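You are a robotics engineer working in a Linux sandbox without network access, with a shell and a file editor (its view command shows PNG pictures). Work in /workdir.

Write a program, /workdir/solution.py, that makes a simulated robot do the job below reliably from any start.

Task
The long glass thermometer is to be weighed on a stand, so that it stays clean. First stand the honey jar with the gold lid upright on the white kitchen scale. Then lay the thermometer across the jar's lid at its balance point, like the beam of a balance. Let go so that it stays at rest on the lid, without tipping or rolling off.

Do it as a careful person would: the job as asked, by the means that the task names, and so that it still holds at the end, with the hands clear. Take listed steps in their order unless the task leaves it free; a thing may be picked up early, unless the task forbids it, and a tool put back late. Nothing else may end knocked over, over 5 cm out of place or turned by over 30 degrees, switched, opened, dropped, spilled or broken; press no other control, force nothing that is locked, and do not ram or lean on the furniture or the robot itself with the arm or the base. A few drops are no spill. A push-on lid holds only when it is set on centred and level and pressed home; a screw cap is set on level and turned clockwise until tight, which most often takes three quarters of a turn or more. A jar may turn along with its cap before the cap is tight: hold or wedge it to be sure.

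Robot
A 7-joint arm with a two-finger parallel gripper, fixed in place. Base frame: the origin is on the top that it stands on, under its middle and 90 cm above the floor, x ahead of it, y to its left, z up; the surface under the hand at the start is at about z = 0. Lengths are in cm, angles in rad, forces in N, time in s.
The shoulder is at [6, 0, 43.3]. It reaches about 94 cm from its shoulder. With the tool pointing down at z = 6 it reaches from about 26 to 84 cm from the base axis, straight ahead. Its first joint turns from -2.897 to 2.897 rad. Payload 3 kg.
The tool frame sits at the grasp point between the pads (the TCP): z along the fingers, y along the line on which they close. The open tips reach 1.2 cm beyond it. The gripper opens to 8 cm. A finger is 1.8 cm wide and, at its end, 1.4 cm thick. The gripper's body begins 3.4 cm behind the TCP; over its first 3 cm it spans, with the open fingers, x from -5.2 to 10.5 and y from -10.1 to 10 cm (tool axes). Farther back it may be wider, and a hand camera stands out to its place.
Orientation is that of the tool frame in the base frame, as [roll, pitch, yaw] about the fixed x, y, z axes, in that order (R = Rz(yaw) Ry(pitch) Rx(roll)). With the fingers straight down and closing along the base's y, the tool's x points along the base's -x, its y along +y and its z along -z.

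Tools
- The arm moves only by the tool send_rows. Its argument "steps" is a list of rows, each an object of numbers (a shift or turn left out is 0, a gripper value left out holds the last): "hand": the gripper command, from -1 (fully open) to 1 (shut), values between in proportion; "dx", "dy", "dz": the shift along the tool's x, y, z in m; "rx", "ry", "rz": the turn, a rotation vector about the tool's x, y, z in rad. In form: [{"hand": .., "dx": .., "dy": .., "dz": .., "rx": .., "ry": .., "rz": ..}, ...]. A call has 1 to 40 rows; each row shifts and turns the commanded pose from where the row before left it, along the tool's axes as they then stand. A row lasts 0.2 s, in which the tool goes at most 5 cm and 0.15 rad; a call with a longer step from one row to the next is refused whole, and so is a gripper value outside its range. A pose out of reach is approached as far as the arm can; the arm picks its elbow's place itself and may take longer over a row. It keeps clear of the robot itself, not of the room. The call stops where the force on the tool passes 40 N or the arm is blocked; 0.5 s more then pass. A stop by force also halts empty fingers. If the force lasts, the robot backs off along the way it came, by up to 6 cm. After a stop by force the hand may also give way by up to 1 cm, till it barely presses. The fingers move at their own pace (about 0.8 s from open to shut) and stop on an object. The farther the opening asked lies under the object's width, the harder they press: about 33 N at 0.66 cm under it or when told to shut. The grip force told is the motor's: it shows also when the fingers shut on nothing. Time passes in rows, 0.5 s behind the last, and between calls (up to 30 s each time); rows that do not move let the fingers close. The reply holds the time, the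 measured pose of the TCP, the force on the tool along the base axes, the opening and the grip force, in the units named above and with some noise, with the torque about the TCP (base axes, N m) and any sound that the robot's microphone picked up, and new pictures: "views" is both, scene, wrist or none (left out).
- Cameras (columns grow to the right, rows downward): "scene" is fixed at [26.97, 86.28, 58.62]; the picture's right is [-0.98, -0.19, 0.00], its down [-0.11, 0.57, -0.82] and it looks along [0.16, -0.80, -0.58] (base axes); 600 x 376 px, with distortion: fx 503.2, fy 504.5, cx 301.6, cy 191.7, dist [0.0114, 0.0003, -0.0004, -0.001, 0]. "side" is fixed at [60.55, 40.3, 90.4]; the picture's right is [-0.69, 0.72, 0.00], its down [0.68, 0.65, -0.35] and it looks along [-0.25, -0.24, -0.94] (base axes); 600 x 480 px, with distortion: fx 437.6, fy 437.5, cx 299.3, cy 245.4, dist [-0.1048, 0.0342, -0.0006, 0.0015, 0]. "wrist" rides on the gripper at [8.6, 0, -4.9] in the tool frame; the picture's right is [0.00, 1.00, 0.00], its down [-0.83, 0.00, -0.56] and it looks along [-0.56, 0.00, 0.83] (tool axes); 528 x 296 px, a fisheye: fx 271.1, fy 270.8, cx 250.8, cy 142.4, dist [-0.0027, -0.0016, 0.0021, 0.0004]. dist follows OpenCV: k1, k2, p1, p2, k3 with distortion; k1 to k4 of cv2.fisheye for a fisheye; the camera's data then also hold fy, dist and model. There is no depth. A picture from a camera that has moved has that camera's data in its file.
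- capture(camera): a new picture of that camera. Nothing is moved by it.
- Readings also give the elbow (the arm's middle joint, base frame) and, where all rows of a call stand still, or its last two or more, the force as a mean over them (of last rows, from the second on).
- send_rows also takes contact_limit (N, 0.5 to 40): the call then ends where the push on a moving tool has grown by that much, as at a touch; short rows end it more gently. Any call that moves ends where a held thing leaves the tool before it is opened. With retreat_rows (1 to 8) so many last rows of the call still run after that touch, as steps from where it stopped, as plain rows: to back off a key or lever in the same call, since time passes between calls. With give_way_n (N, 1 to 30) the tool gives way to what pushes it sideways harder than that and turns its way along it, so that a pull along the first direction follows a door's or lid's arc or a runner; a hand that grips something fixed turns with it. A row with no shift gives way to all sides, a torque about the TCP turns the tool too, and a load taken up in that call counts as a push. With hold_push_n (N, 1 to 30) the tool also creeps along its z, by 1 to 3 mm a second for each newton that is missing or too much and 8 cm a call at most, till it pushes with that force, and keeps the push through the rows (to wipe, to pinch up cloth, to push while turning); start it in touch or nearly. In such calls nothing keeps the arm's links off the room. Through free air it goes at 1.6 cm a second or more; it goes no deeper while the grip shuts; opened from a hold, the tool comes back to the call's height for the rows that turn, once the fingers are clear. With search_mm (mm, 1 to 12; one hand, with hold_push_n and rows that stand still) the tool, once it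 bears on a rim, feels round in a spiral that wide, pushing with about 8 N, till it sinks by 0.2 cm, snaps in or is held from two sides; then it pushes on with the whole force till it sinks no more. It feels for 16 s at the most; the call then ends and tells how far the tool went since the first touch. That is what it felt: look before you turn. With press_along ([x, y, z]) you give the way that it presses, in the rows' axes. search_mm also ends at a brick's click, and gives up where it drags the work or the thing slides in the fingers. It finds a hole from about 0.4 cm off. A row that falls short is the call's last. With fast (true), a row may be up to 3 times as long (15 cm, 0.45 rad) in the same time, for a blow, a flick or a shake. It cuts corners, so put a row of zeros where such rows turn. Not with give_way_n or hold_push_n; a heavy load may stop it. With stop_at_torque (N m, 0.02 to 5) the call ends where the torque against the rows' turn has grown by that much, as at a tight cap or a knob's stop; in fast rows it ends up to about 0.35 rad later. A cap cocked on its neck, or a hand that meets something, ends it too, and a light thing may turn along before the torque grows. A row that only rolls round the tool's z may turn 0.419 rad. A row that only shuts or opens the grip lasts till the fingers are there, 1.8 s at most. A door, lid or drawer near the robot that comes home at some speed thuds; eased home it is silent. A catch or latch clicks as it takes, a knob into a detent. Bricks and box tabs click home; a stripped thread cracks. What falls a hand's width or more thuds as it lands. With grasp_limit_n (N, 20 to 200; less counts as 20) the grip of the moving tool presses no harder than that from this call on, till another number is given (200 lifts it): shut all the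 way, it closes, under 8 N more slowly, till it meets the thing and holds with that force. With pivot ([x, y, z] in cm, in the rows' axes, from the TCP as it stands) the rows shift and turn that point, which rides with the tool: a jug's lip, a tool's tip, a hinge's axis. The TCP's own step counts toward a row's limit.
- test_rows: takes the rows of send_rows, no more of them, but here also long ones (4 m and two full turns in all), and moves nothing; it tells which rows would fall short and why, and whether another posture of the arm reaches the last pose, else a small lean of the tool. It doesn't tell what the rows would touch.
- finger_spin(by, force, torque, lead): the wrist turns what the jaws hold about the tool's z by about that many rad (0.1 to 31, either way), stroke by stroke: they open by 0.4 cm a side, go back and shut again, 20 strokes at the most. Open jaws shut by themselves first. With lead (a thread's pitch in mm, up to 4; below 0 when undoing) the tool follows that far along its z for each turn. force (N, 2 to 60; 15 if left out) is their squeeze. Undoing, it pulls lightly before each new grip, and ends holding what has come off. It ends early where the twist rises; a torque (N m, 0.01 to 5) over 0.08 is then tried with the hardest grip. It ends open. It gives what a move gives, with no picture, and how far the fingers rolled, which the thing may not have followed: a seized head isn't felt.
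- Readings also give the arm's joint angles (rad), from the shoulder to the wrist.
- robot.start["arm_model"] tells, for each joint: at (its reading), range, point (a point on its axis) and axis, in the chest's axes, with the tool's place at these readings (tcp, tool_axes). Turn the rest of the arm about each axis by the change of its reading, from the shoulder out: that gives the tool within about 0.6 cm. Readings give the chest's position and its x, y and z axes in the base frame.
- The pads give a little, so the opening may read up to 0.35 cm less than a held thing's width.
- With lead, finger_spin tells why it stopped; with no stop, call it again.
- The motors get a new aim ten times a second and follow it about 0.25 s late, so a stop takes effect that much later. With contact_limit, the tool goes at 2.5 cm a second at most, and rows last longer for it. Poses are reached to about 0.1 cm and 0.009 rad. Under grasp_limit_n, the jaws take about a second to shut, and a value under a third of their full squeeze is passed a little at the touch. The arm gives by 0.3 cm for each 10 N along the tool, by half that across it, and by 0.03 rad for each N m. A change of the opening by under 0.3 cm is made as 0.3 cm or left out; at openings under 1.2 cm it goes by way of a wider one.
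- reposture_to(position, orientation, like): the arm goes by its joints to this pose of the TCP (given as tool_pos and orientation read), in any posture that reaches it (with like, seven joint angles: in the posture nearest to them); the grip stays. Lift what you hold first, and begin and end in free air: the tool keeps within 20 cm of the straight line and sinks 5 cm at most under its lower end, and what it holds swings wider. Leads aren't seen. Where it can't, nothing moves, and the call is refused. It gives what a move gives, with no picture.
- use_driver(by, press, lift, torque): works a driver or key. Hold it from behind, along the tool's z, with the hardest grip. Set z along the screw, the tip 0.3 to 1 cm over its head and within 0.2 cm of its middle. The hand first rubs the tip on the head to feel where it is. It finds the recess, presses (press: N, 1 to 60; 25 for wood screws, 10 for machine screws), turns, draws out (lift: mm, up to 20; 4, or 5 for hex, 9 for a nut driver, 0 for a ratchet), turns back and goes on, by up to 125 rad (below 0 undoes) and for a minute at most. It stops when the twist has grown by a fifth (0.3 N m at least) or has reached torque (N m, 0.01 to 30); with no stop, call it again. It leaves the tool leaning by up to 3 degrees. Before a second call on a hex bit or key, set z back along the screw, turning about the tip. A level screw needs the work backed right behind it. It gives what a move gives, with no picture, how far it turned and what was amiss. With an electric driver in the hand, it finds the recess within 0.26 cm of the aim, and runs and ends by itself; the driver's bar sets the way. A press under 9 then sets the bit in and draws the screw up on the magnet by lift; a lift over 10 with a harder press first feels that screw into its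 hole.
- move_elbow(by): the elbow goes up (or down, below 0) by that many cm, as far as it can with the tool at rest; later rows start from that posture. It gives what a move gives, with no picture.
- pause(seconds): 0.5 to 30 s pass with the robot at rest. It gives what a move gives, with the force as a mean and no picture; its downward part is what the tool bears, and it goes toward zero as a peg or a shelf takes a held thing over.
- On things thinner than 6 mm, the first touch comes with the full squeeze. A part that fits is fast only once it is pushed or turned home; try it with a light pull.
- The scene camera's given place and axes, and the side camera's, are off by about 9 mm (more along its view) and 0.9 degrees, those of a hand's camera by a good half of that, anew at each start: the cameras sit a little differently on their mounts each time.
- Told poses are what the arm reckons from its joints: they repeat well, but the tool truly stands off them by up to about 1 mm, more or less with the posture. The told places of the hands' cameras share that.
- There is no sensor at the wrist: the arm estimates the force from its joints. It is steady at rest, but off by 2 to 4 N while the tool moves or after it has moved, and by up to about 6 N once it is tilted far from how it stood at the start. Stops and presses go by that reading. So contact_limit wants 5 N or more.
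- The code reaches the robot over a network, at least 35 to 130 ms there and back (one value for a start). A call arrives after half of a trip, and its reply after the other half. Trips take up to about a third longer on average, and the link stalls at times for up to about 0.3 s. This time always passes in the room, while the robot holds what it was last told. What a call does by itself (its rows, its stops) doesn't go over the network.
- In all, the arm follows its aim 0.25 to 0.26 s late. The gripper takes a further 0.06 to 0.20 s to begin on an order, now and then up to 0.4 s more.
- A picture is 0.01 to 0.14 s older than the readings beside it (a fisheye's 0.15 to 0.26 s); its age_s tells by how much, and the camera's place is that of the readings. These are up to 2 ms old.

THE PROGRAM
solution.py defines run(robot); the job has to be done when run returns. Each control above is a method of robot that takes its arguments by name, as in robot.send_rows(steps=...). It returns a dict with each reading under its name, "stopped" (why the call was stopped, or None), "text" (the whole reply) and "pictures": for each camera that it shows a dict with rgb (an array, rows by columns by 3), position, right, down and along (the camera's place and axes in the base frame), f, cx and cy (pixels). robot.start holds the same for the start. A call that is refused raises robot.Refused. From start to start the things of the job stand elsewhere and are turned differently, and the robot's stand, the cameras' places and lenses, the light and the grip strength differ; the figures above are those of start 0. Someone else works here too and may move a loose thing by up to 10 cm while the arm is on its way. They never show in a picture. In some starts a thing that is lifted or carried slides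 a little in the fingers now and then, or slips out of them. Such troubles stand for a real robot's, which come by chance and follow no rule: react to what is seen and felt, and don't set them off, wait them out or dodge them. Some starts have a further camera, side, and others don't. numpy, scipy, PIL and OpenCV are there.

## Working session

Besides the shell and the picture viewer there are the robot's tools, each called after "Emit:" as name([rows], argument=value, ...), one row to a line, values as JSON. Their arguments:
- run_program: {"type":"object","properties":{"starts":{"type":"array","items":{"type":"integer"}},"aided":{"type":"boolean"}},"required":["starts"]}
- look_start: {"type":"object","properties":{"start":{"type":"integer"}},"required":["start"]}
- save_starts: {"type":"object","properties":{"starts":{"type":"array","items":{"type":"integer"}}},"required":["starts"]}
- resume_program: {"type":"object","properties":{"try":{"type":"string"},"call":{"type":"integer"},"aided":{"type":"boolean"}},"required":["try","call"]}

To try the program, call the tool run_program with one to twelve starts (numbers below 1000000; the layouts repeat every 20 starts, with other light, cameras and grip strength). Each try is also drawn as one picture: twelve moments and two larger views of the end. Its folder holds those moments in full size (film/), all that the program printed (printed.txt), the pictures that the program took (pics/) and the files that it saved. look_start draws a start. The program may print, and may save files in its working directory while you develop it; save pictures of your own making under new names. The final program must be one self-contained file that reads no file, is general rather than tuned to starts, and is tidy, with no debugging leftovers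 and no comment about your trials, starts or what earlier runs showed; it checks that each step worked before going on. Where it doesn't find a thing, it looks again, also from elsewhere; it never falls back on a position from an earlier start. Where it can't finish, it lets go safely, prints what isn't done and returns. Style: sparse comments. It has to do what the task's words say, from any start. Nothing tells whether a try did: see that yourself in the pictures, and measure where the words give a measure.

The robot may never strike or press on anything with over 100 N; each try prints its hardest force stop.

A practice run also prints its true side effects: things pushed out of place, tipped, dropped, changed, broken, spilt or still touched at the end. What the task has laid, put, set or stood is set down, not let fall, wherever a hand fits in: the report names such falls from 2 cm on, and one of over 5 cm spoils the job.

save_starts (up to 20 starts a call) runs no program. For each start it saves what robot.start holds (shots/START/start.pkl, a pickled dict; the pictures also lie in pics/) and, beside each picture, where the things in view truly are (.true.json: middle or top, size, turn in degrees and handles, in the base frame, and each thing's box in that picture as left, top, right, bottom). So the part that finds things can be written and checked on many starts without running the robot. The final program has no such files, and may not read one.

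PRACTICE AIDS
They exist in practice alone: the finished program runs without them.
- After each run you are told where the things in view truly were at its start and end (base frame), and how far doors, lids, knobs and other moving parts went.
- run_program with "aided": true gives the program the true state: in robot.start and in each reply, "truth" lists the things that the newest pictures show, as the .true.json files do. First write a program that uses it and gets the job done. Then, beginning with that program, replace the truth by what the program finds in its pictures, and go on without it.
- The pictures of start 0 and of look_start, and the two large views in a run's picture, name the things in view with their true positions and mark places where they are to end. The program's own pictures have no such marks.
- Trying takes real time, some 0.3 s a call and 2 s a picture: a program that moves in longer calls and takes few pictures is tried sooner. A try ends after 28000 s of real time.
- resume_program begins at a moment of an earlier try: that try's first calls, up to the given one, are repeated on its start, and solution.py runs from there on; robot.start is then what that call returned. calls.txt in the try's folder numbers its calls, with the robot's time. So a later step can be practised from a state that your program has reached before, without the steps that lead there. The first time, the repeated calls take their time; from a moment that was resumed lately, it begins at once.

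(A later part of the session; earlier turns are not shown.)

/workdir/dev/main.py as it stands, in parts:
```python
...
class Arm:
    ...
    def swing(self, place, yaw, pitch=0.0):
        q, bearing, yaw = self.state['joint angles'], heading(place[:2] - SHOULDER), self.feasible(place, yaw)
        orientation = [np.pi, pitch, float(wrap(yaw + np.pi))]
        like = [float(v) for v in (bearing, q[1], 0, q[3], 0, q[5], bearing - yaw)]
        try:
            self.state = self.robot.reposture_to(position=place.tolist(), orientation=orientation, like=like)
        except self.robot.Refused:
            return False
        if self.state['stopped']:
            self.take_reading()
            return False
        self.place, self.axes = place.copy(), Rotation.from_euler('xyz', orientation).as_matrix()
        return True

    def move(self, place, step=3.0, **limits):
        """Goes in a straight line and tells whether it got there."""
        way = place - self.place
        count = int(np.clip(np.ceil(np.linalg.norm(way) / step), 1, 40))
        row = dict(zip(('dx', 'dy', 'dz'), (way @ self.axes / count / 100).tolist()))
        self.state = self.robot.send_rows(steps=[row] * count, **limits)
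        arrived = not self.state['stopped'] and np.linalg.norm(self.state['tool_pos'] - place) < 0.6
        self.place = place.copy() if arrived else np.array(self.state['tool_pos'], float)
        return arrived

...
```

View /workdir/runs/034_start108/film.png

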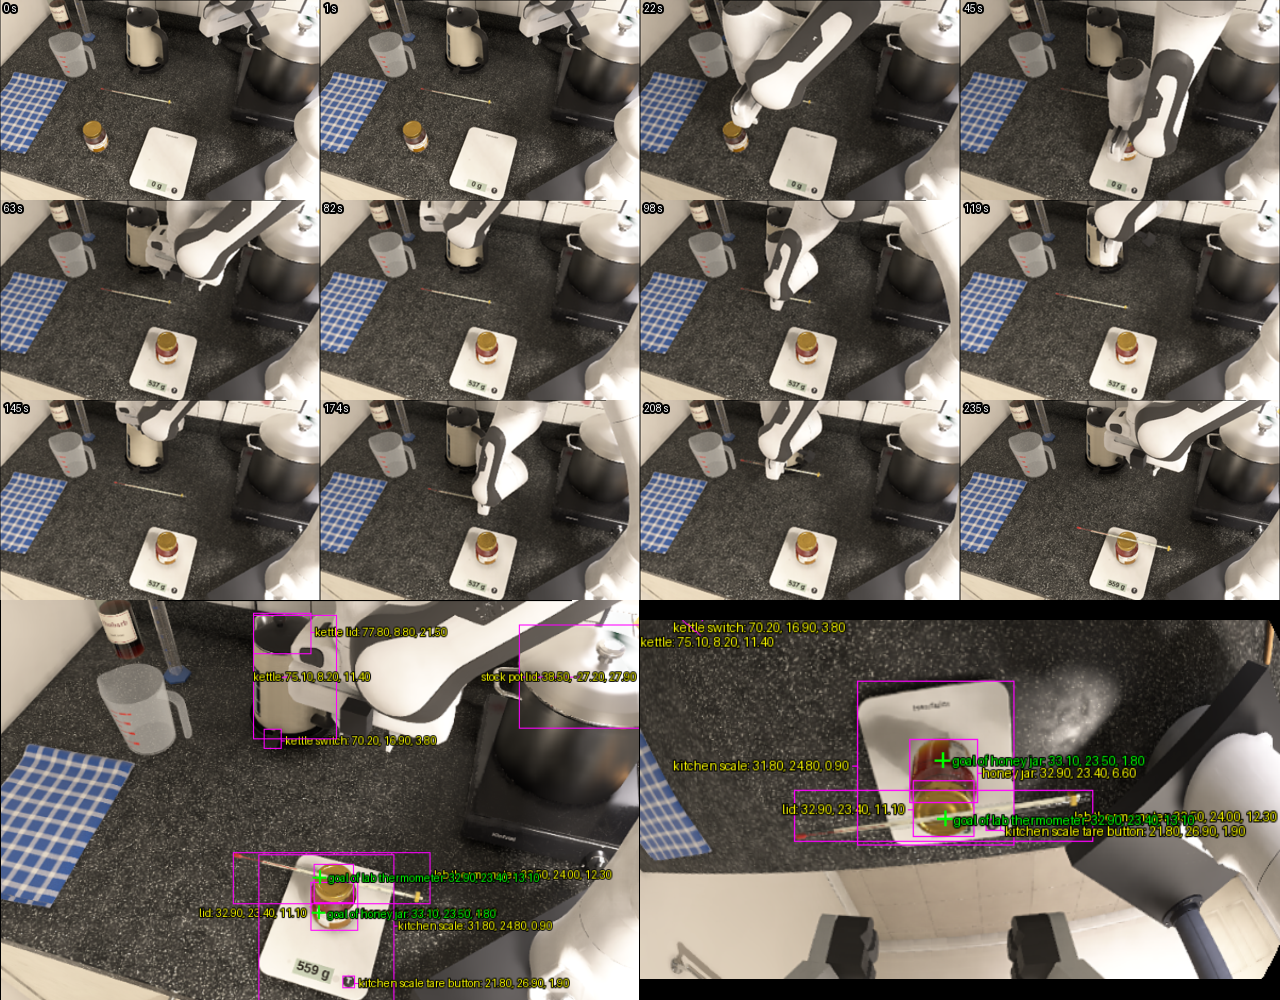

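Emit:
run_program(starts=[112,113,114,115,116,117,118,119])

```text
start 112: the program ran to its end; ended at 250 s after 113 calls; force stops 0; side effects: none; picture: runs/035_start112/film.png
truly, at the start (base frame, cm): honey jar middle [52.5, 47.2, 4.8], turned 137.0 degrees; kitchen scale pan top [36.6, 27.0, 1.8], turned -135.0 degrees; lab thermometer middle [63.1, 19.9, 0.6], turned -133.0 degrees; lid middle [52.5, 47.2, 9.3], turned 137.0 degrees; stock pot lid middle [42.1, -23.7, 27.9], turned -127.0 degrees; kettle lid middle [81.3, 12.3, 21.5], turned to -0.0 degrees (shut 0.0, open 82.0); kitchen scale middle [35.4, 28.3, 0.9], turned -135.0 degrees; stock pot middle [42.1, -23.7, 16.1], turned -127.0 degrees; kettle middle [78.6, 11.7, 11.4], turned -165.0 degrees; kettle switch middle [73.8, 20.4, 3.8], turned to 0.0 degrees (shut 0.0, open 14.0); induction plate middle [40.6, -22.3, 3.3], turned -135.0 degrees; kitchen scale tare button middle [25.4, 30.5, 1.9], slid to -0.0 (shut 0.0, open 0.2); induction plate heat dial middle [22.5, -15.4, 3.7], turned to 210.0 degrees (shut 210.0, open 0.0); kettle base middle [81.6, 12.5, 1.2], turned -165.0 degrees; induction plate plug middle [77.8, -24.1, 22.0], turned -135.0 degrees
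truly, at the end (base frame, cm): honey jar middle [36.6, 27.0, 6.6], turned 140.0 degrees; kitchen scale pan top [36.6, 27.0, 1.8], turned -135.0 degrees; lab thermometer middle [37.0, 27.7, 12.3], turned -134.0 degrees; lid middle [36.6, 27.0, 11.1], turned 140.0 degrees; kitchen scale tare button middle [25.4, 30.5, 1.9], slid to -0.0 (shut 0.0, open 0.2); kitchen scale middle [35.4, 28.3, 0.9], turned -135.0 degrees
truly, parts that move: kettle lid turns from 0 (shut) to 82 (open) degrees: -0 at the start, -0 to -0 on the way, -0 at the end; kettle switch turns from 0 (shut) to 14 (open) degrees: 0 at the start, 0 to 0 on the way, 0 at the end; kitchen scale tare button slides from 0 (shut) to 2 (open) mm: -0 at the start, -0 to -0 on the way, -0 at the end; induction plate heat dial turns from 210 (shut) to 0 (open) degrees: 210 at the start, 210 to 210 on the way, 210 at the end; narrow top drawer slides from 0 (shut) to 420 (open) mm: 0 at the start, 0 to 0 on the way, 0 at the end
Done: the jar stands on the scale and the thermometer rests on its lid.

start 113: the program ran to its end; ended at 235 s after 119 calls; force stops 0; side effects: none; picture: runs/035_start113/film.png
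truly, at the start (base frame, cm): honey jar middle [55.6, 47.1, 4.8], turned 103.0 degrees; kitchen scale pan top [33.1, 23.5, 1.8], turned -135.0 degrees; lab thermometer middle [55.7, 17.8, 0.6], turned -116.0 degrees; lid middle [55.6, 47.1, 9.3], turned 103.0 degrees; kettle lid middle [77.8, 8.8, 21.5], turned to -0.0 degrees (shut 0.0, open 82.0); kettle middle [75.1, 8.2, 11.4], turned -165.0 degrees; kettle switch middle [70.2, 16.9, 3.8], turned to 0.0 degrees (shut 0.0, open 14.0); stock pot lid middle [38.5, -27.2, 27.9], turned -127.0 degrees; kitchen scale middle [31.8, 24.8, 0.9], turned -135.0 degrees; stock pot middle [38.5, -27.2, 16.1], turned -127.0 degrees; kettle base middle [78.1, 9.0, 1.2], turned -165.0 degrees; kitchen scale tare button middle [21.8, 26.9, 1.9], slid to -0.0 (shut 0.0, open 0.2); induction plate plug middle [74.3, -27.6, 22.0], turned -135.0 degrees; induction plate middle [37.1, -25.8, 3.3], turned -135.0 degrees
truly, at the end (base frame, cm): honey jar middle [33.3, 23.4, 6.6], turned 120.0 degrees; kitchen scale pan top [33.1, 23.5, 1.8], turned -135.0 degrees; lab thermometer middle [33.6, 24.2, 12.3], turned -117.0 degrees; lid middle [33.3, 23.4, 11.1], turned 120.0 degrees; kitchen scale middle [31.8, 24.8, 0.9], turned -135.0 degrees; kitchen scale tare button middle [21.8, 26.9, 1.9], slid to -0.0 (shut 0.0, open 0.2); kettle lid middle [77.8, 8.8, 21.5], turned to -0.0 degrees (shut 0.0, open 82.0); kettle switch middle [70.2, 16.9, 3.8], turned to 0.0 degrees (shut 0.0, open 14.0); stock pot lid middle [38.5, -27.2, 27.9], turned -127.0 degrees; kettle middle [75.1, 8.2, 11.4], turned -165.0 degrees
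truly, parts that move: kettle lid turns from 0 (shut) to 82 (open) degrees: -0 at the start, -0 to -0 on the way, -0 at the end; kettle switch turns from 0 (shut) to 14 (open) degrees: 0 at the start, 0 to 0 on the way, 0 at the end; kitchen scale tare button slides from 0 (shut) to 2 (open) mm: -0 at the start, -0 to -0 on the way, -0 at the end; narrow top drawer slides from 0 (shut) to 420 (open) mm: 0 at the start, 0 to 0 on the way, 0 at the end
Done: the jar stands on the scale and the thermometer rests on its lid.

start 114: the program ran to its end; ended at 124 s after 65 calls; force stops 0; side effects: none; picture: runs/035_start114/film.png
truly, at the start (base frame, cm): honey jar middle [54.2, 39.9, 4.8], turned -49.0 degrees; kitchen scale pan top [33.1, 23.5, 1.8], turned -135.0 degrees; lab thermometer middle [56.4, 16.8, 0.6], turned 56.0 degrees; lid middle [54.2, 39.9, 9.3], turned -49.0 degrees; stock pot lid middle [38.5, -27.2, 27.9], turned -127.0 degrees; kettle lid middle [77.8, 8.8, 21.5], turned to -0.0 degrees (shut 0.0, open 82.0); stock pot middle [38.5, -27.2, 16.1], turned -127.0 degrees; kettle middle [75.1, 8.2, 11.4], turned -165.0 degrees; induction plate plug middle [74.3, -27.6, 22.0], turned -135.0 degrees; kettle switch middle [70.2, 16.9, 3.8], turned to 0.0 degrees (shut 0.0, open 14.0); induction plate middle [37.1, -25.8, 3.3], turned -135.0 degrees; kitchen scale middle [31.8, 24.8, 0.9], turned -135.0 degrees; induction plate cord middle [69.0, -27.2, 5.4]; kettle base middle [78.1, 9.0, 1.2], turned -165.0 degrees; induction plate heat dial middle [19.0, -19.0, 3.7], turned to 210.0 degrees (shut 210.0, open 0.0)
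truly, at the end (base frame, cm): honey jar middle [33.5, 23.7, 6.6], turned -49.0 degrees; kitchen scale pan top [33.1, 23.5, 1.8], turned -135.0 degrees; lab thermometer middle [33.1, 22.9, 12.3], turned 56.0 degrees; lid middle [33.5, 23.7, 11.1], turned -49.0 degrees; kitchen scale middle [31.8, 24.8, 0.9], turned -135.0 degrees; kitchen scale tare button middle [21.8, 26.9, 1.9], slid to -0.0 (shut 0.0, open 0.2); kettle lid middle [77.8, 8.8, 21.5], turned to -0.0 degrees (shut 0.0, open 82.0); kettle switch middle [70.2, 16.9, 3.8], turned to 0.0 degrees (shut 0.0, open 14.0); stock pot lid middle [38.5, -27.2, 27.9], turned -127.0 degrees; kettle middle [75.1, 8.2, 11.4], turned -165.0 degrees
truly, parts that move: kettle lid turns from 0 (shut) to 82 (open) degrees: -0 at the start, -0 to -0 on the way, -0 at the end; kettle switch turns from 0 (shut) to 14 (open) degrees: 0 at the start, 0 to 0 on the way, 0 at the end; induction plate heat dial turns from 210 (shut) to 0 (open) degrees: 210 at the start, 210 to 210 on the way, 210 at the end; kitchen scale tare button slides from 0 (shut) to 2 (open) mm: -0 at the start, -0 to -0 on the way, -0 at the end; narrow top drawer slides from 0 (shut) to 420 (open) mm: 0 at the start, 0 to 0 on the way, 0 at the end
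Done: the jar stands on the scale and the thermometer rests on its lid.

start 115: the program ran to its end; ended at 201 s after 100 calls; force stops 1, the hardest at 40 N; side effects: none; picture: runs/035_start115/film.png
truly, at the start (base frame, cm): honey jar middle [50.1, 45.0, 4.8], turned -37.0 degrees; kitchen scale pan top [33.1, 23.5, 1.8], turned -135.0 degrees; lab thermometer middle [57.8, 20.4, 0.6], turned -135.0 degrees; lid middle [50.1, 45.0, 9.3], turned -37.0 degrees; kitchen scale middle [31.8, 24.7, 0.9], turned -135.0 degrees; kitchen scale tare button middle [21.8, 26.9, 1.9], slid to -0.0 (shut 0.0, open 0.2); kettle switch middle [70.2, 16.8, 3.8], turned to 0.0 degrees (shut 0.0, open 14.0); kettle lid middle [77.8, 8.8, 21.5], turned to -0.0 degrees (shut 0.0, open 82.0)
truly, at the end (base frame, cm): honey jar middle [33.2, 23.5, 6.6], turned -36.0 degrees; kitchen scale pan top [33.1, 23.5, 1.8], turned -135.0 degrees; lab thermometer middle [33.9, 24.0, 12.3], turned -135.0 degrees; lid middle [33.2, 23.5, 11.1], turned -36.0 degrees; kitchen scale middle [31.8, 24.7, 0.9], turned -135.0 degrees; kitchen scale tare button middle [21.8, 26.9, 1.9], slid to -0.0 (shut 0.0, open 0.2); kettle lid middle [77.8, 8.8, 21.5], turned to -0.0 degrees (shut 0.0, open 82.0); kettle switch middle [70.2, 16.8, 3.8], turned to 0.0 degrees (shut 0.0, open 14.0); stock pot lid middle [38.5, -27.2, 27.9], turned -127.0 degrees; kettle middle [75.1, 8.1, 11.4], turned -165.0 degrees
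truly, parts that move: kitchen scale tare button slides from 0 (shut) to 2 (open) mm: -0 at the start, -0 to -0 on the way, -0 at the end; kettle switch turns from 0 (shut) to 14 (open) degrees: 0 at the start, 0 to 0 on the way, 0 at the end; kettle lid turns from 0 (shut) to 82 (open) degrees: -0 at the start, -0 to -0 on the way, -0 at the end; narrow top drawer slides from 0 (shut) to 420 (open) mm: 0 at the start, 0 to 0 on the way, 0 at the end
Done: the jar stands on the scale and the thermometer rests on its lid.

start 116: the program ran to its end; ended at 160 s after 77 calls; force stops 0; side effects: none; picture: runs/035_start116/film.png
truly, at the start (base frame, cm): honey jar middle [59.5, 44.8, 4.8], turned 113.0 degrees; kitchen scale pan top [36.6, 27.0, 1.8], turned -135.0 degrees; lab thermometer middle [57.6, 19.6, 0.6], turned 51.0 degrees; lid middle [59.5, 44.8, 9.3], turned 113.0 degrees; kitchen scale tare button middle [25.4, 30.5, 1.9], slid to -0.0 (shut 0.0, open 0.2); kitchen scale middle [35.4, 28.3, 0.9], turned -135.0 degrees
truly, at the end (base frame, cm): honey jar middle [36.7, 27.0, 6.6], turned 114.0 degrees; kitchen scale pan top [36.6, 27.0, 1.8], turned -135.0 degrees; lab thermometer middle [35.5, 25.9, 12.3], turned 51.0 degrees; lid middle [36.7, 27.0, 11.1], turned 114.0 degrees; kitchen scale tare button middle [25.4, 30.5, 1.9], slid to -0.0 (shut 0.0, open 0.2); kitchen scale middle [35.4, 28.3, 0.9], turned -135.0 degrees
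truly, parts that move: kitchen scale tare button slides from 0 (shut) to 2 (open) mm: -0 at the start, -0 to -0 on the way, -0 at the end; kettle switch turns from 0 (shut) to 14 (open) degrees: 0 at the start, 0 to 0 on the way, 0 at the end; kettle lid turns from 0 (shut) to 82 (open) degrees: -0 at the start, -0 to -0 on the way, -0 at the end; narrow top drawer slides from 0 (shut) to 420 (open) mm: 0 at the start, 0 to 0 on the way, 0 at the end; narrow middle drawer slides from 0 (shut) to 420 (open) mm: 0 at the start, 0 to 0 on the way, 0 at the end
Done: the jar stands on the scale and the thermometer rests on its lid.

start 117: the program ran to its end; ended at 135 s after 69 calls; force stops 0; side effects: none; picture: runs/035_start117/film.png
truly, at the start (base frame, cm): honey jar middle [50.9, 42.7, 4.8], turned -110.0 degrees; kitchen scale pan top [33.1, 23.5, 1.8], turned -135.0 degrees; lab thermometer middle [56.7, 20.7, 0.6], turned -104.0 degrees; lid middle [50.9, 42.7, 9.3], turned -110.0 degrees; kitchen scale tare button middle [21.8, 26.9, 1.9], slid to -0.0 (shut 0.0, open 0.2); kitchen scale middle [31.8, 24.8, 0.9], turned -135.0 degrees
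truly, at the end (base frame, cm): honey jar middle [33.4, 23.6, 6.6], turned -110.0 degrees; kitchen scale pan top [33.1, 23.5, 1.8], turned -135.0 degrees; lab thermometer middle [33.6, 24.4, 12.3], turned -104.0 degrees; lid middle [33.4, 23.6, 11.1], turned -110.0 degrees; kitchen scale middle [31.8, 24.8, 0.9], turned -135.0 degrees; kitchen scale tare button middle [21.8, 26.9, 1.9], slid to -0.0 (shut 0.0, open 0.2); kettle lid middle [77.8, 8.8, 21.5], turned to -0.0 degrees (shut 0.0, open 82.0); kettle switch middle [70.2, 16.9, 3.8], turned to 0.0 degrees (shut 0.0, open 14.0); stock pot lid middle [38.5, -27.2, 27.9], turned -127.0 degrees; kettle middle [75.1, 8.2, 11.4], turned -165.0 degrees
truly, parts that move: kitchen scale tare button slides from 0 (shut) to 2 (open) mm: -0 at the start, -0 to -0 on the way, -0 at the end; kettle switch turns from 0 (shut) to 14 (open) degrees: 0 at the start, 0 to 0 on the way, 0 at the end; kettle lid turns from 0 (shut) to 82 (open) degrees: -0 at the start, -0 to -0 on the way, -0 at the end; narrow top drawer slides from 0 (shut) to 420 (open) mm: 0 at the start, 0 to 0 on the way, 0 at the end
Done: the jar stands on the scale and the thermometer rests on its lid.

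start 118: the program ran to its end; ended at 207 s after 94 calls; force stops 0; side effects: none; picture: runs/035_start118/film.png
truly, at the start (base frame, cm): honey jar middle [57.3, 43.5, 4.8], turned -167.0 degrees; kitchen scale pan top [33.1, 23.5, 1.8], turned -135.0 degrees; lab thermometer middle [58.3, 25.0, 0.6], turned -127.0 degrees; lid middle [57.3, 43.5, 9.3], turned -167.0 degrees; kitchen scale middle [31.8, 24.8, 0.9], turned -135.0 degrees; kitchen scale tare button middle [21.8, 26.9, 1.9], slid to -0.0 (shut 0.0, open 0.2); kettle switch middle [70.2, 16.9, 3.8], turned to 0.0 degrees (shut 0.0, open 14.0)
truly, at the end (base frame, cm): honey jar middle [33.3, 23.4, 6.6], turned -166.0 degrees; kitchen scale pan top [33.1, 23.5, 1.8], turned -135.0 degrees; lab thermometer middle [33.7, 24.0, 12.3], turned -128.0 degrees; lid middle [33.3, 23.4, 11.1], turned -166.0 degrees; kitchen scale middle [31.8, 24.8, 0.9], turned -135.0 degrees; kitchen scale tare button middle [21.8, 26.9, 1.9], slid to -0.0 (shut 0.0, open 0.2); kettle lid middle [77.8, 8.8, 21.5], turned to -0.0 degrees (shut 0.0, open 82.0); kettle switch middle [70.2, 16.9, 3.8], turned to 0.0 degrees (shut 0.0, open 14.0); stock pot lid middle [38.5, -27.2, 27.9], turned -127.0 degrees; kettle middle [75.1, 8.2, 11.4], turned -165.0 degrees
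truly, parts that move: kitchen scale tare button slides from 0 (shut) to 2 (open) mm: -0 at the start, -0 to -0 on the way, -0 at the end; kettle switch turns from 0 (shut) to 14 (open) degrees: 0 at the start, 0 to 0 on the way, 0 at the end; kettle lid turns from 0 (shut) to 82 (open) degrees: -0 at the start, -0 to -0 on the way, -0 at the end; narrow top drawer slides from 0 (shut) to 420 (open) mm: 0 at the start, 0 to 0 on the way, 0 at the end; narrow middle drawer slides from 0 (shut) to 420 (open) mm: 0 at the start, 0 to 0 on the way, 0 at the end; induction plate heat dial turns from 210 (shut) to 0 (open) degrees: 210 at the start, 210 to 210 on the way, 210 at the end
Done: the jar stands on the scale and the thermometer rests on its lid.

start 119: the program ran to its end; ended at 300 s after 142 calls; force stops 1, the hardest at 40 N; side effects: none; picture: runs/035_start119/film.png
truly, at the start (base frame, cm): honey jar middle [61.1, 44.1, 4.8], turned 45.0 degrees; kitchen scale pan top [33.1, 23.5, 1.8], turned -135.0 degrees; lab thermometer middle [61.4, 19.1, 0.6], turned -128.0 degrees; lid middle [61.1, 44.1, 9.3], turned 45.0 degrees; kitchen scale tare button middle [21.8, 26.9, 1.9], slid to -0.0 (shut 0.0, open 0.2); kitchen scale middle [31.8, 24.7, 0.9], turned -135.0 degrees
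truly, at the end (base frame, cm): honey jar middle [32.8, 23.4, 6.6], turned 54.0 degrees; kitchen scale pan top [33.1, 23.5, 1.8], turned -135.0 degrees; lab thermometer middle [33.2, 24.2, 12.3], turned -128.0 degrees; lid middle [32.8, 23.4, 11.1], turned 54.0 degrees; kitchen scale middle [31.8, 24.7, 0.9], turned -135.0 degrees; kitchen scale tare button middle [21.8, 26.9, 1.9], slid to -0.0 (shut 0.0, open 0.2); kettle lid middle [77.8, 8.8, 21.5], turned to -0.0 degrees (shut 0.0, open 82.0); kettle switch middle [70.2, 16.8, 3.8], turned to 0.0 degrees (shut 0.0, open 14.0); kettle middle [75.1, 8.1, 11.4], turned -165.0 degrees; stock pot lid middle [38.5, -27.2, 27.9], turned -127.0 degrees
truly, parts that move: kitchen scale tare button slides from 0 (shut) to 2 (open) mm: -0 at the start, -0 to -0 on the way, -0 at the end; kettle lid turns from 0 (shut) to 82 (open) degrees: -0 at the start, -0 to -0 on the way, -0 at the end; kettle switch turns from 0 (shut) to 14 (open) degrees: 0 at the start, 0 to 0 on the way, 0 at the end; narrow top drawer slides from 0 (shut) to 420 (open) mm: 0 at the start, 0 to 0 on the way, 0 at the end; induction plate heat dial turns from 210 (shut) to 0 (open) degrees: 210 at the start, 210 to 210 on the way, 210 at the end; narrow middle drawer slides from 0 (shut) to 420 (open) mm: 0 at the start, 0 to 0 on the way, 0 at the end
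Done: the jar stands on the scale and the thermometer rests on its lid.
```

View /workdir/runs/035_start115/film.png

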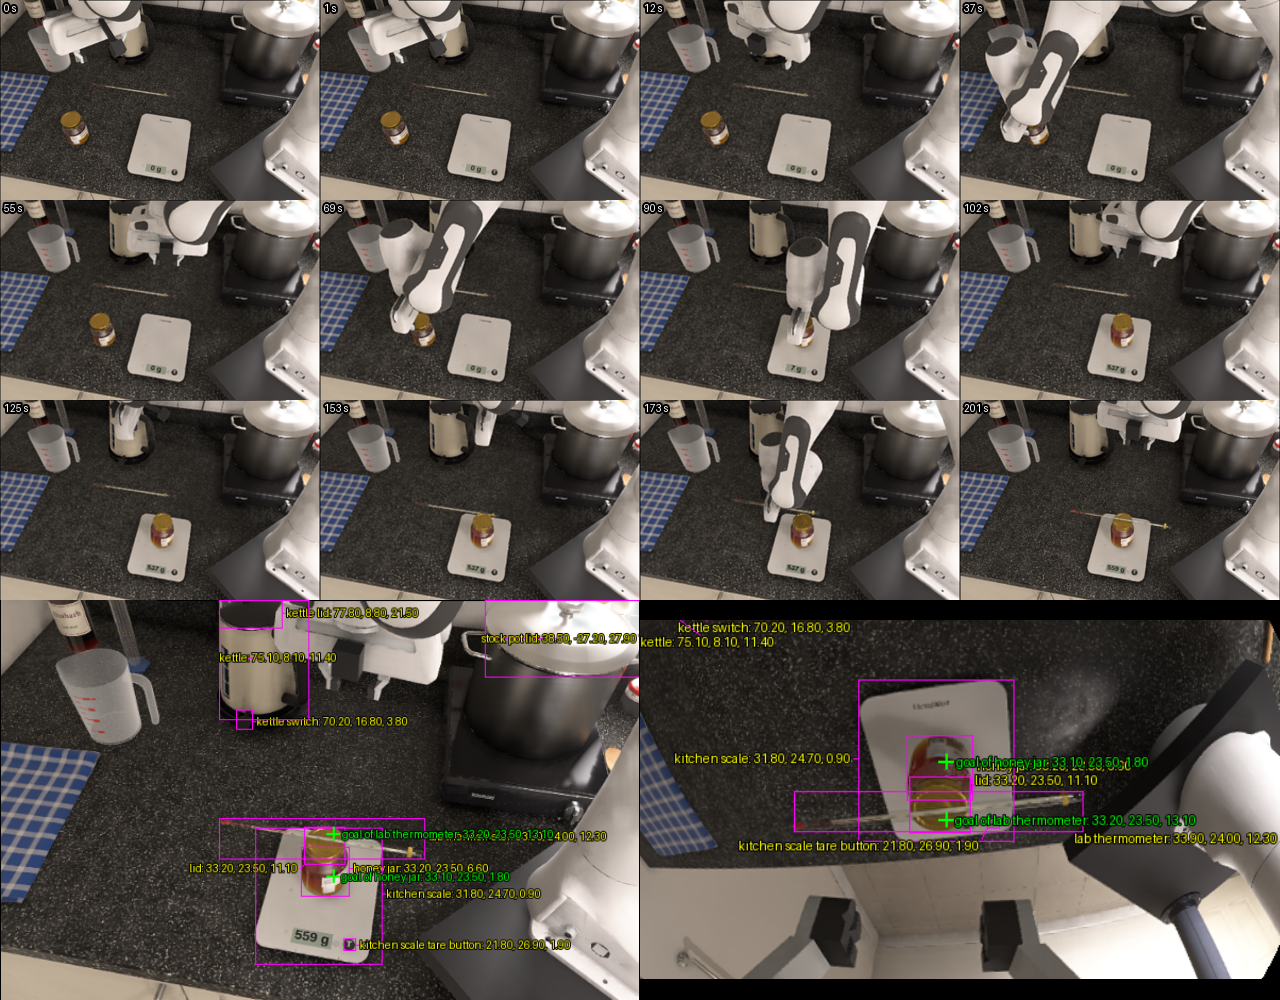

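View /workdir/runs/035_start119/film.png

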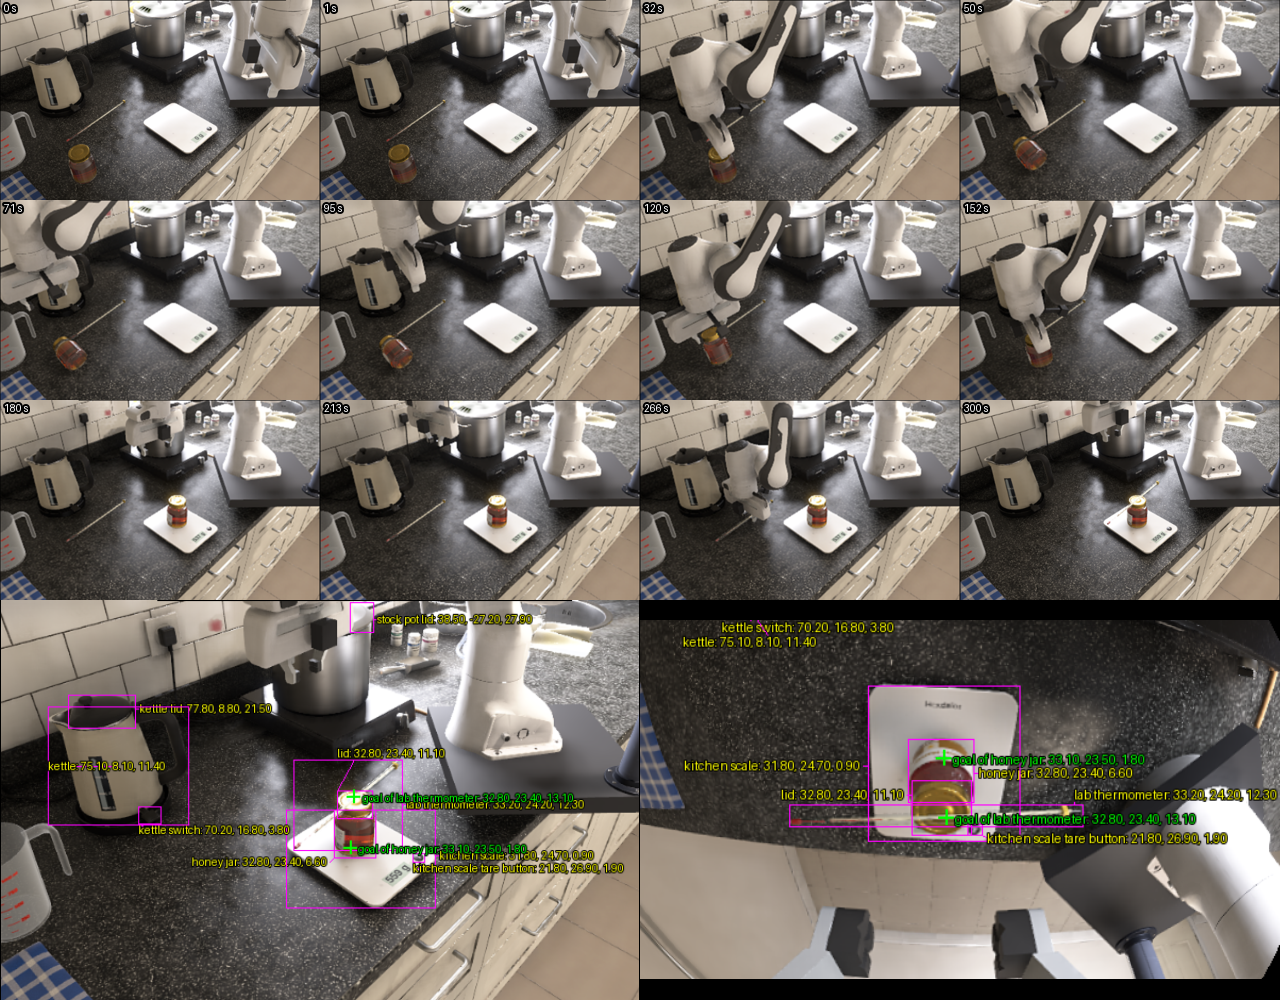

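```bash
cd /workdir; cat runs/035_start115/calls.txt | tr '\n' ';' | sed 's/send_rows/sr/g; s/reposture_to/RP/g'; echo; echo; cat runs/035_start119/calls.txt | tr '\n' ';'| sed 's/send_rows/sr/g; s/reposture_to/RP/g'; echo; ls runs/035_start115/pics | tr '\n' ' '; echo; cat runs/035_start115/pics/$(ls runs/035_start115/pics | grep wrist.json | head -1); cat dev/resume_fix.py
```

```text
1 0.1 s capture;2 0.7 s capture;3 0.9 s capture;4 6.7 s sr;5 8.4 s RP;6 9.4 s sr;7 12.1 s RP;8 13.2 s sr;9 16.0 s RP;10 17.0 s sr;11 22.2 s RP;12 23.2 s sr;13 24.7 s sr;14 26.1 s RP;15 30.3 s sr;16 31.4 s sr;17 34.1 s sr;18 35.1 s sr;19 37.0 s sr;20 38.1 s sr;21 39.1 s sr;22 41.0 s sr;23 42.0 s sr;24 44.3 s sr;25 45.9 s pause;26 47.7 s sr;27 49.3 s sr;28 50.9 s sr;29 51.9 s sr;30 55.4 s RP;31 56.5 s sr;32 60.4 s RP;33 61.5 s sr;34 63.3 s sr;35 64.8 s RP;36 69.0 s sr;37 70.1 s sr;38 72.8 s sr;39 73.8 s sr;40 75.8 s sr;41 76.8 s sr;42 77.8 s sr;43 79.6 s sr;44 80.7 s sr;45 83.9 s sr;46 84.9 s sr;47 86.6 s sr;48 88.9 s sr;49 90.1 s sr;50 91.2 s sr;51 93.1 s sr;52 94.1 s sr;53 95.4 s sr;54 96.4 s sr;55 97.8 s sr;56 99.0 s sr;57 102.2 s RP;58 103.3 s sr;59 104.8 s sr;60 107.4 s RP;61 108.4 s sr;62 112.8 s RP;63 113.8 s sr;64 118.1 s RP;65 119.2 s sr;66 122.7 s sr;67 125.3 s RP;68 133.3 s sr;69 134.3 s sr;70 139.0 s sr;71 140.0 s sr;72 141.6 s pause;73 143.0 s sr;74 144.7 s sr;75 146.5 s sr;76 147.8 s RP;77 148.9 s sr;78 153.0 s sr;79 154.9 s RP;80 163.7 s sr;81 164.7 s sr;82 169.3 s sr;83 170.3 s sr;84 172.2 s sr;85 173.4 s sr;86 175.4 s sr;87 177.6 s sr;88 178.7 s sr;89 180.0 s sr;90 183.4 s sr;91 184.6 s sr;92 185.7 s sr;93 187.5 s sr;94 189.3 s sr;95 190.8 s sr;96 191.8 s sr;97 194.9 s RP;98 195.9 s sr;99 200.3 s pause;100 201.4 s sr;

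1 0.1 s capture;2 0.6 s capture;3 0.8 s capture;4 6.8 s sr;5 9.3 s RP;6 10.3 s sr;7 13.1 s RP;8 14.1 s sr;9 16.9 s RP;10 17.9 s sr;11 23.0 s RP;12 24.2 s sr;13 25.6 s sr;14 27.2 s RP;15 31.5 s sr;16 32.5 s sr;17 35.1 s sr;18 36.1 s sr;19 38.1 s sr;20 39.1 s sr;21 40.1 s sr;22 41.9 s sr;23 42.4 s sr;24 44.0 s pause;25 45.8 s sr;26 47.4 s sr;27 48.8 s sr;28 49.8 s sr;29 53.2 s RP;30 54.2 s sr;31 58.0 s RP;32 59.1 s sr;33 60.9 s sr;34 63.5 s RP;35 64.5 s sr;36 65.8 s RP;37 66.8 s sr;38 71.0 s RP;39 78.8 s sr;40 81.0 s sr;41 84.0 s sr;42 86.6 s sr;43 88.0 s sr;44 89.4 s sr;45 92.1 s RP;46 93.1 s sr;47 94.6 s sr;48 96.9 s RP;49 97.9 s sr;50 99.0 s RP;51 100.2 s sr;52 104.2 s RP;53 112.1 s sr;54 114.1 s sr;55 119.6 s sr;56 123.0 s sr;57 124.5 s sr;58 126.3 s sr;59 127.3 s sr;60 128.6 s sr;61 129.6 s sr;62 131.0 s sr;63 132.4 s sr;64 133.6 s sr;65 136.2 s RP;66 137.2 s sr;67 138.7 s sr;68 140.2 s RP;69 144.5 s sr;70 145.5 s sr;71 148.2 s sr;72 149.2 s sr;73 151.1 s sr;74 152.1 s sr;75 153.1 s sr;76 154.9 s sr;77 155.9 s sr;78 161.3 s sr;79 162.3 s sr;80 164.2 s sr;81 166.1 s sr;82 167.4 s sr;83 168.4 s sr;84 170.1 s sr;85 171.1 s sr;86 172.3 s sr;87 173.3 s sr;88 174.9 s sr;89 176.1 s sr;90 179.5 s RP;91 180.5 s sr;92 181.8 s sr;93 184.1 s RP;94 185.1 s sr;95 189.7 s RP;96 190.7 s sr;97 195.1 s RP;98 196.1 s sr;99 201.4 s RP;100 202.4 s sr;101 205.7 s RP;102 206.7 s sr;103 210.9 s sr;104 213.1 s RP;105 221.1 s sr;106 224.8 s sr;107 226.9 s sr;108 230.1 s sr;109 231.9 s sr;110 232.9 s sr;111 234.8 s sr;112 236.6 s sr;113 237.9 s sr;114 239.3 s sr;115 241.2 s sr;116 242.2 s RP;117 243.2 s sr;118 250.9 s sr;119 252.2 s RP;120 260.1 s sr;121 261.2 s sr;122 265.8 s sr;123 266.8 s sr;124 269.0 s sr;125 270.2 s sr;126 272.2 s sr;127 275.4 s sr;128 276.4 s sr;129 277.7 s sr;130 281.4 s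 sr;131 282.7 s sr;132 283.8 s sr;133 285.8 s sr;134 287.6 s sr;135 289.0 s sr;136 290.0 s sr;137 293.2 s RP;138 294.2 s sr;139 298.6 s pause;140 299.6 s sr;
000_scene.json 000_scene.png 000_side.json 000_side.png 000_wrist.json 000_wrist.png 001_scene.json 001_scene.png 002_scene.json 002_scene.png 003_scene.json 003_scene.png 007_wrist.json 007_wrist.png 010_wrist.json 010_wrist.png 012_wrist.json 012_wrist.png 015_wrist.json 015_wrist.png 020_wrist.json 020_wrist.png 022_wrist.json 022_wrist.png 026_wrist.json 026_wrist.png 028_wrist.json 028_wrist.png 039_wrist.json 039_wrist.png 041_wrist.json 041_wrist.png 047_wrist.json 047_wrist.png 049_wrist.json 049_wrist.png 053_wrist.json 053_wrist.png 055_wrist.json 055_wrist.png 058_wrist.json 058_wrist.png 063_wrist.json 063_wrist.png 065_wrist.json 065_wrist.png 068_wrist.json 068_wrist.png 073_wrist.json 073_wrist.png 076_wrist.json 076_wrist.png 079_wrist.json 079_wrist.png 082_wrist.json 082_wrist.png 088_wrist.json 088_wrist.png 090_wrist.json 090_wrist.png 097_wrist.json 097_wrist.png 103_wrist.json 103_wrist.png 105_wrist.json 105_wrist.png 111_wrist.json 111_wrist.png 116_wrist.json 116_wrist.png 123_wrist.json 123_wrist.png 125_wrist.json 125_wrist.png 
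{"position": [36.31, 33.48, 39.23], "right": [0.0007, 1.0, -0.0019], "down": [0.8264, 0.0005, 0.5631], "along": [0.5631, -0.0019, -0.8264], "f": 271.1, "cx": 250.8, "cy": 142.4, "fy": 270.8, "dist": [-0.0027, -0.0016, 0.0021, 0.0004], "model": "fisheye", "age_s": 0.196}
_run2 = run
def run(robot):
    pics = dict(robot.start.get('pictures') or {})
    for name in ('scene', 'side'):
        if name not in pics:
            try: pics[name] = robot.capture(camera=name)['pictures'][name]
            except robot.Refused: pass
    robot.start['pictures'] = pics
    _run2(robot)
```

```bash
cd /workdir/dev && cat main.py trace.py > ../solution.py
```

```text
(no output)
```

Emit:
run_program(starts=[115,119,113])

```text
start 115: the program ran to its end; ended at 184 s after 84 calls; force stops 0; side effects: none; picture: runs/036_start115/film.png
truly, at the start (base frame, cm): honey jar middle [50.1, 45.0, 4.8], turned -37.0 degrees; kitchen scale pan top [33.1, 23.5, 1.8], turned -135.0 degrees; lab thermometer middle [57.8, 20.4, 0.6], turned -135.0 degrees; lid middle [50.1, 45.0, 9.3], turned -37.0 degrees; kitchen scale middle [31.8, 24.7, 0.9], turned -135.0 degrees; kitchen scale tare button middle [21.8, 26.9, 1.9], slid to -0.0 (shut 0.0, open 0.2); kettle switch middle [70.2, 16.8, 3.8], turned to 0.0 degrees (shut 0.0, open 14.0); kettle lid middle [77.8, 8.8, 21.5], turned to -0.0 degrees (shut 0.0, open 82.0)
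truly, at the end (base frame, cm): honey jar middle [33.2, 23.2, 6.6], turned -35.0 degrees; kitchen scale pan top [33.1, 23.5, 1.8], turned -135.0 degrees; lab thermometer middle [33.9, 23.7, 12.3], turned -136.0 degrees; lid middle [33.2, 23.2, 11.1], turned -35.0 degrees; kitchen scale middle [31.8, 24.7, 0.9], turned -135.0 degrees; kitchen scale tare button middle [21.8, 26.9, 1.9], slid to -0.0 (shut 0.0, open 0.2); kettle lid middle [77.8, 8.8, 21.5], turned to -0.0 degrees (shut 0.0, open 82.0); kettle switch middle [70.2, 16.8, 3.8], turned to 0.0 degrees (shut 0.0, open 14.0); stock pot lid middle [38.5, -27.2, 27.9], turned -127.0 degrees; kettle middle [75.1, 8.1, 11.4], turned -165.0 degrees
truly, parts that move: kitchen scale tare button slides from 0 (shut) to 2 (open) mm: -0 at the start, -0 to -0 on the way, -0 at the end; kettle switch turns from 0 (shut) to 14 (open) degrees: 0 at the start, 0 to 0 on the way, 0 at the end; kettle lid turns from 0 (shut) to 82 (open) degrees: -0 at the start, -0 to -0 on the way, -0 at the end; narrow top drawer slides from 0 (shut) to 420 (open) mm: 0 at the start, 0 to 0 on the way, 0 at the end
 119.7 pull_rod_clear([55.94, 18.3] arr arr) -> None
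 184.4 rod_on_lid() -> <0.53 33.80,23.48 224d z12.35>
Done: the jar stands on the scale and the thermometer rests on its lid.
clock 184.4 views 11

start 119: the program ran to its end; ended at 277 s after 135 calls; force stops 0; side effects: none; picture: runs/036_start119/film.png
truly, at the start (base frame, cm): honey jar middle [61.1, 44.1, 4.8], turned 45.0 degrees; kitchen scale pan top [33.1, 23.5, 1.8], turned -135.0 degrees; lab thermometer middle [61.4, 19.1, 0.6], turned -128.0 degrees; lid middle [61.1, 44.1, 9.3], turned 45.0 degrees; kitchen scale tare button middle [21.8, 26.9, 1.9], slid to -0.0 (shut 0.0, open 0.2); kitchen scale middle [31.8, 24.7, 0.9], turned -135.0 degrees
truly, at the end (base frame, cm): honey jar middle [33.0, 23.7, 6.6], turned 45.0 degrees; kitchen scale pan top [33.1, 23.5, 1.8], turned -135.0 degrees; lab thermometer middle [33.3, 24.4, 12.3], turned -128.0 degrees; lid middle [33.0, 23.7, 11.1], turned 45.0 degrees; kitchen scale middle [31.8, 24.7, 0.9], turned -135.0 degrees; kitchen scale tare button middle [21.8, 26.9, 1.9], slid to -0.0 (shut 0.0, open 0.2); kettle lid middle [77.8, 8.8, 21.5], turned to -0.0 degrees (shut 0.0, open 82.0); kettle switch middle [70.2, 16.8, 3.8], turned to 0.0 degrees (shut 0.0, open 14.0); stock pot lid middle [38.5, -27.2, 27.9], turned -127.0 degrees; kettle middle [75.1, 8.1, 11.4], turned -165.0 degrees
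truly, parts that move: kitchen scale tare button slides from 0 (shut) to 2 (open) mm: -0 at the start, -0 to -0 on the way, -0 at the end; kettle lid turns from 0 (shut) to 82 (open) degrees: -0 at the start, -0 to -0 on the way, -0 at the end; kettle switch turns from 0 (shut) to 14 (open) degrees: 0 at the start, 0 to 0 on the way, 0 at the end; narrow top drawer slides from 0 (shut) to 420 (open) mm: 0 at the start, 0 to 0 on the way, 0 at the end; narrow middle drawer slides from 0 (shut) to 420 (open) mm: 0 at the start, 0 to 0 on the way, 0 at the end
  40.5 holds_jar() -> False
  40.5 carry_jar() -> False
 174.5 pull_rod_clear([56.83, 13.43] arr arr) -> None
 208.2 rod_stayed(. <0.70 59.21,22.62 232d z0.55> [58.78, 22.07]) -> False
 208.2 new_doubt(.) -> True
 208.2 grip_rod([58.78, 22.07] True) -> False
 277.4 rod_on_lid() -> <0.57 33.30,24.43 232d z12.35>
Done: the jar stands on the scale and the thermometer rests on its lid.
clock 277.4 views 16

start 113: the program ran to its end; ended at 194 s after 98 calls; force stops 0; side effects: none; picture: runs/036_start113/film.png
truly, at the start (base frame, cm): honey jar middle [55.6, 47.1, 4.8], turned 103.0 degrees; kitchen scale pan top [33.1, 23.5, 1.8], turned -135.0 degrees; lab thermometer middle [55.7, 17.8, 0.6], turned -116.0 degrees; lid middle [55.6, 47.1, 9.3], turned 103.0 degrees; kettle lid middle [77.8, 8.8, 21.5], turned to -0.0 degrees (shut 0.0, open 82.0); kettle middle [75.1, 8.2, 11.4], turned -165.0 degrees; kettle switch middle [70.2, 16.9, 3.8], turned to 0.0 degrees (shut 0.0, open 14.0); stock pot lid middle [38.5, -27.2, 27.9], turned -127.0 degrees; kitchen scale middle [31.8, 24.8, 0.9], turned -135.0 degrees; stock pot middle [38.5, -27.2, 16.1], turned -127.0 degrees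; kettle base middle [78.1, 9.0, 1.2], turned -165.0 degrees; kitchen scale tare button middle [21.8, 26.9, 1.9], slid to -0.0 (shut 0.0, open 0.2); induction plate plug middle [74.3, -27.6, 22.0], turned -135.0 degrees; induction plate middle [37.1, -25.8, 3.3], turned -135.0 degrees
truly, at the end (base frame, cm): honey jar middle [33.1, 23.5, 6.6], turned 104.0 degrees; kitchen scale pan top [33.1, 23.5, 1.8], turned -135.0 degrees; lab thermometer middle [33.6, 24.1, 12.3], turned -116.0 degrees; lid middle [33.1, 23.5, 11.1], turned 104.0 degrees; kitchen scale middle [31.8, 24.8, 0.9], turned -135.0 degrees; kitchen scale tare button middle [21.8, 26.9, 1.9], slid to -0.0 (shut 0.0, open 0.2); kettle lid middle [77.8, 8.8, 21.5], turned to -0.0 degrees (shut 0.0, open 82.0); kettle switch middle [70.2, 16.9, 3.8], turned to 0.0 degrees (shut 0.0, open 14.0); stock pot lid middle [38.5, -27.2, 27.9], turned -127.0 degrees; kettle middle [75.1, 8.2, 11.4], turned -165.0 degrees
truly, parts that move: kettle lid turns from 0 (shut) to 82 (open) degrees: -0 at the start, -0 to -0 on the way, -0 at the end; kettle switch turns from 0 (shut) to 14 (open) degrees: 0 at the start, 0 to 0 on the way, 0 at the end; kitchen scale tare button slides from 0 (shut) to 2 (open) mm: -0 at the start, -0 to -0 on the way, -0 at the end; narrow top drawer slides from 0 (shut) to 420 (open) mm: 0 at the start, 0 to 0 on the way, 0 at the end
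  41.2 carry_jar() -> False
 135.9 rod_stayed(. <0.75 55.70,17.68 244d z0.55> [55.3, 17.1]) -> False
 135.9 new_doubt(.) -> True
 135.9 grip_rod([55.39, 17.05] True) -> False
 194.4 rod_on_lid() -> <0.51 33.43,23.78 243d z12.35>
Done: the jar stands on the scale and the thermometer rests on its lid.
clock 194.4 views 12
```

```bash
cd /workdir && cat > solution.py <<'E'
def run(robot):
    s = robot.start
    print({k: s.get(k) for k in ('clock', 'tool_pos', 'ft_force', 'finger_gap', 'stopped')})
E
```

```text
(no output)
```

Emit:
resume_program(try="035_start119", call=41)

```text
start 119: the program ran to its end; ended at 83 s after 0 calls; force stops 0; side effects: honey jar tipped; honey jar/cap is still touched; picture: runs/037_start119/film.png
truly, at the start (base frame, cm): honey jar middle [61.1, 44.1, 4.8], turned 45.0 degrees; kitchen scale pan top [33.1, 23.5, 1.8], turned -135.0 degrees; lab thermometer middle [61.4, 19.1, 0.6], turned -128.0 degrees; lid middle [61.1, 44.1, 9.3], turned 45.0 degrees; kitchen scale tare button middle [21.8, 26.9, 1.9], slid to -0.0 (shut 0.0, open 0.2); kitchen scale middle [31.8, 24.7, 0.9], turned -135.0 degrees
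truly, at the end (base frame, cm): honey jar middle [66.2, 39.1, 3.5], turned 43.0 degrees; kitchen scale pan top [33.1, 23.5, 1.8], turned -135.0 degrees; lab thermometer middle [61.4, 19.1, 0.6], turned -128.0 degrees; lid middle [69.2, 35.8, 3.5], turned 43.0 degrees; measuring jug middle [85.9, 36.4, 7.3], turned -135.0 degrees; kettle switch middle [70.2, 16.8, 3.8], turned to 0.0 degrees (shut 0.0, open 14.0); tea towel middle [76.5, 62.3, 0.3], its own corners [[71.4, 81.9, 0.1], [71.2, 81.4, 0.3], [71.8, 81.1, 0.4], [72.1, 80.8, 0.6]], 26% lying open; kettle middle [75.1, 8.1, 11.4], turned -165.0 degrees; kettle base middle [78.1, 9.0, 1.2], turned -165.0 degrees; kettle lid middle [77.8, 8.8, 21.5], turned to -0.0 degrees (shut 0.0, open 82.0); kitchen scale middle [31.8, 24.7, 0.9], turned -135.0 degrees; kettle base cord middle [99.1, 4.6, 5.0]
truly, parts that move: kitchen scale tare button slides from 0 (shut) to 2 (open) mm: -0 at the start, -0 to -0 on the way, -0 at the end; kettle lid turns from 0 (shut) to 82 (open) degrees: -0 at the start, -0 to -0 on the way, -0 at the end; kettle switch turns from 0 (shut) to 14 (open) degrees: 0 at the start, 0 to 0 on the way, 0 at the end; narrow top drawer slides from 0 (shut) to 420 (open) mm: 0 at the start, 0 to 0 on the way, 0 at the end
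{'clock': 83.1, 'tool_pos': [68.45, 36.6, 6.79], 'ft_force': [0.8, -0.1, -0.1], 'finger_gap': 4.39, 'stopped': 'stopped in row 9: the held thing left the tool; the commanded pose is now the measured one'}
```

Emit:
resume_program(try="035_start115", call=49)

```text
start 115: the program ran to its end; ended at 90 s after 0 calls; force stops 1, the hardest at 40 N; side effects: honey jar is still touched; honey jar/cap is still touched; picture: runs/038_start115/film.png
truly, at the start (base frame, cm): honey jar middle [50.1, 45.0, 4.8], turned -37.0 degrees; kitchen scale pan top [33.1, 23.5, 1.8], turned -135.0 degrees; lab thermometer middle [57.8, 20.4, 0.6], turned -135.0 degrees; lid middle [50.1, 45.0, 9.3], turned -37.0 degrees; kitchen scale middle [31.8, 24.7, 0.9], turned -135.0 degrees; kitchen scale tare button middle [21.8, 26.9, 1.9], slid to -0.0 (shut 0.0, open 0.2); kettle switch middle [70.2, 16.8, 3.8], turned to 0.0 degrees (shut 0.0, open 14.0); kettle lid middle [77.8, 8.8, 21.5], turned to -0.0 degrees (shut 0.0, open 82.0)
truly, at the end (base frame, cm): honey jar middle [33.2, 23.5, 6.6], turned -36.0 degrees; kitchen scale pan top [33.1, 23.5, 1.8], turned -135.0 degrees; lab thermometer middle [57.8, 20.4, 0.6], turned -135.0 degrees; lid middle [33.2, 23.5, 11.1], turned -36.0 degrees; kitchen scale middle [31.8, 24.7, 0.9], turned -135.0 degrees; kitchen scale tare button middle [21.8, 26.9, 1.9], slid to -0.0 (shut 0.0, open 0.2); narrow top drawer middle [32.5, 17.0, -15.2], slid to 0.0 (shut 0.0, open 42.0); kettle switch middle [70.2, 16.8, 3.8], turned to 0.0 degrees (shut 0.0, open 14.0)
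truly, parts that move: kitchen scale tare button slides from 0 (shut) to 2 (open) mm: -0 at the start, -0 to -0 on the way, -0 at the end; kettle switch turns from 0 (shut) to 14 (open) degrees: 0 at the start, 0 to 0 on the way, 0 at the end; kettle lid turns from 0 (shut) to 82 (open) degrees: -0 at the start, -0 to -0 on the way, -0 at the end; narrow top drawer slides from 0 (shut) to 420 (open) mm: 0 at the start, 0 to 0 on the way, 0 at the end
{'clock': 90.1, 'tool_pos': [33.19, 23.47, 10.53], 'ft_force': [1.3, -2.2, -5.6], 'finger_gap': 5.81, 'stopped': "stopped in row 3: the force on the tool changed by as much as was asked; the commanded pose now lies on the row's line, as far along as the tool got"}
```

```bash
cd /workdir && cp dev/main.py solution.py
```

```text
(no output)
```

```bash
cd /workdir && cat > solution.py <<'E'
def run(robot):
    s = robot.start
    print({k: s.get(k) for k in ('clock', 'tool_pos', 'ft_force', 'finger_gap', 'stopped')})
E
```

```text
(no output)
```

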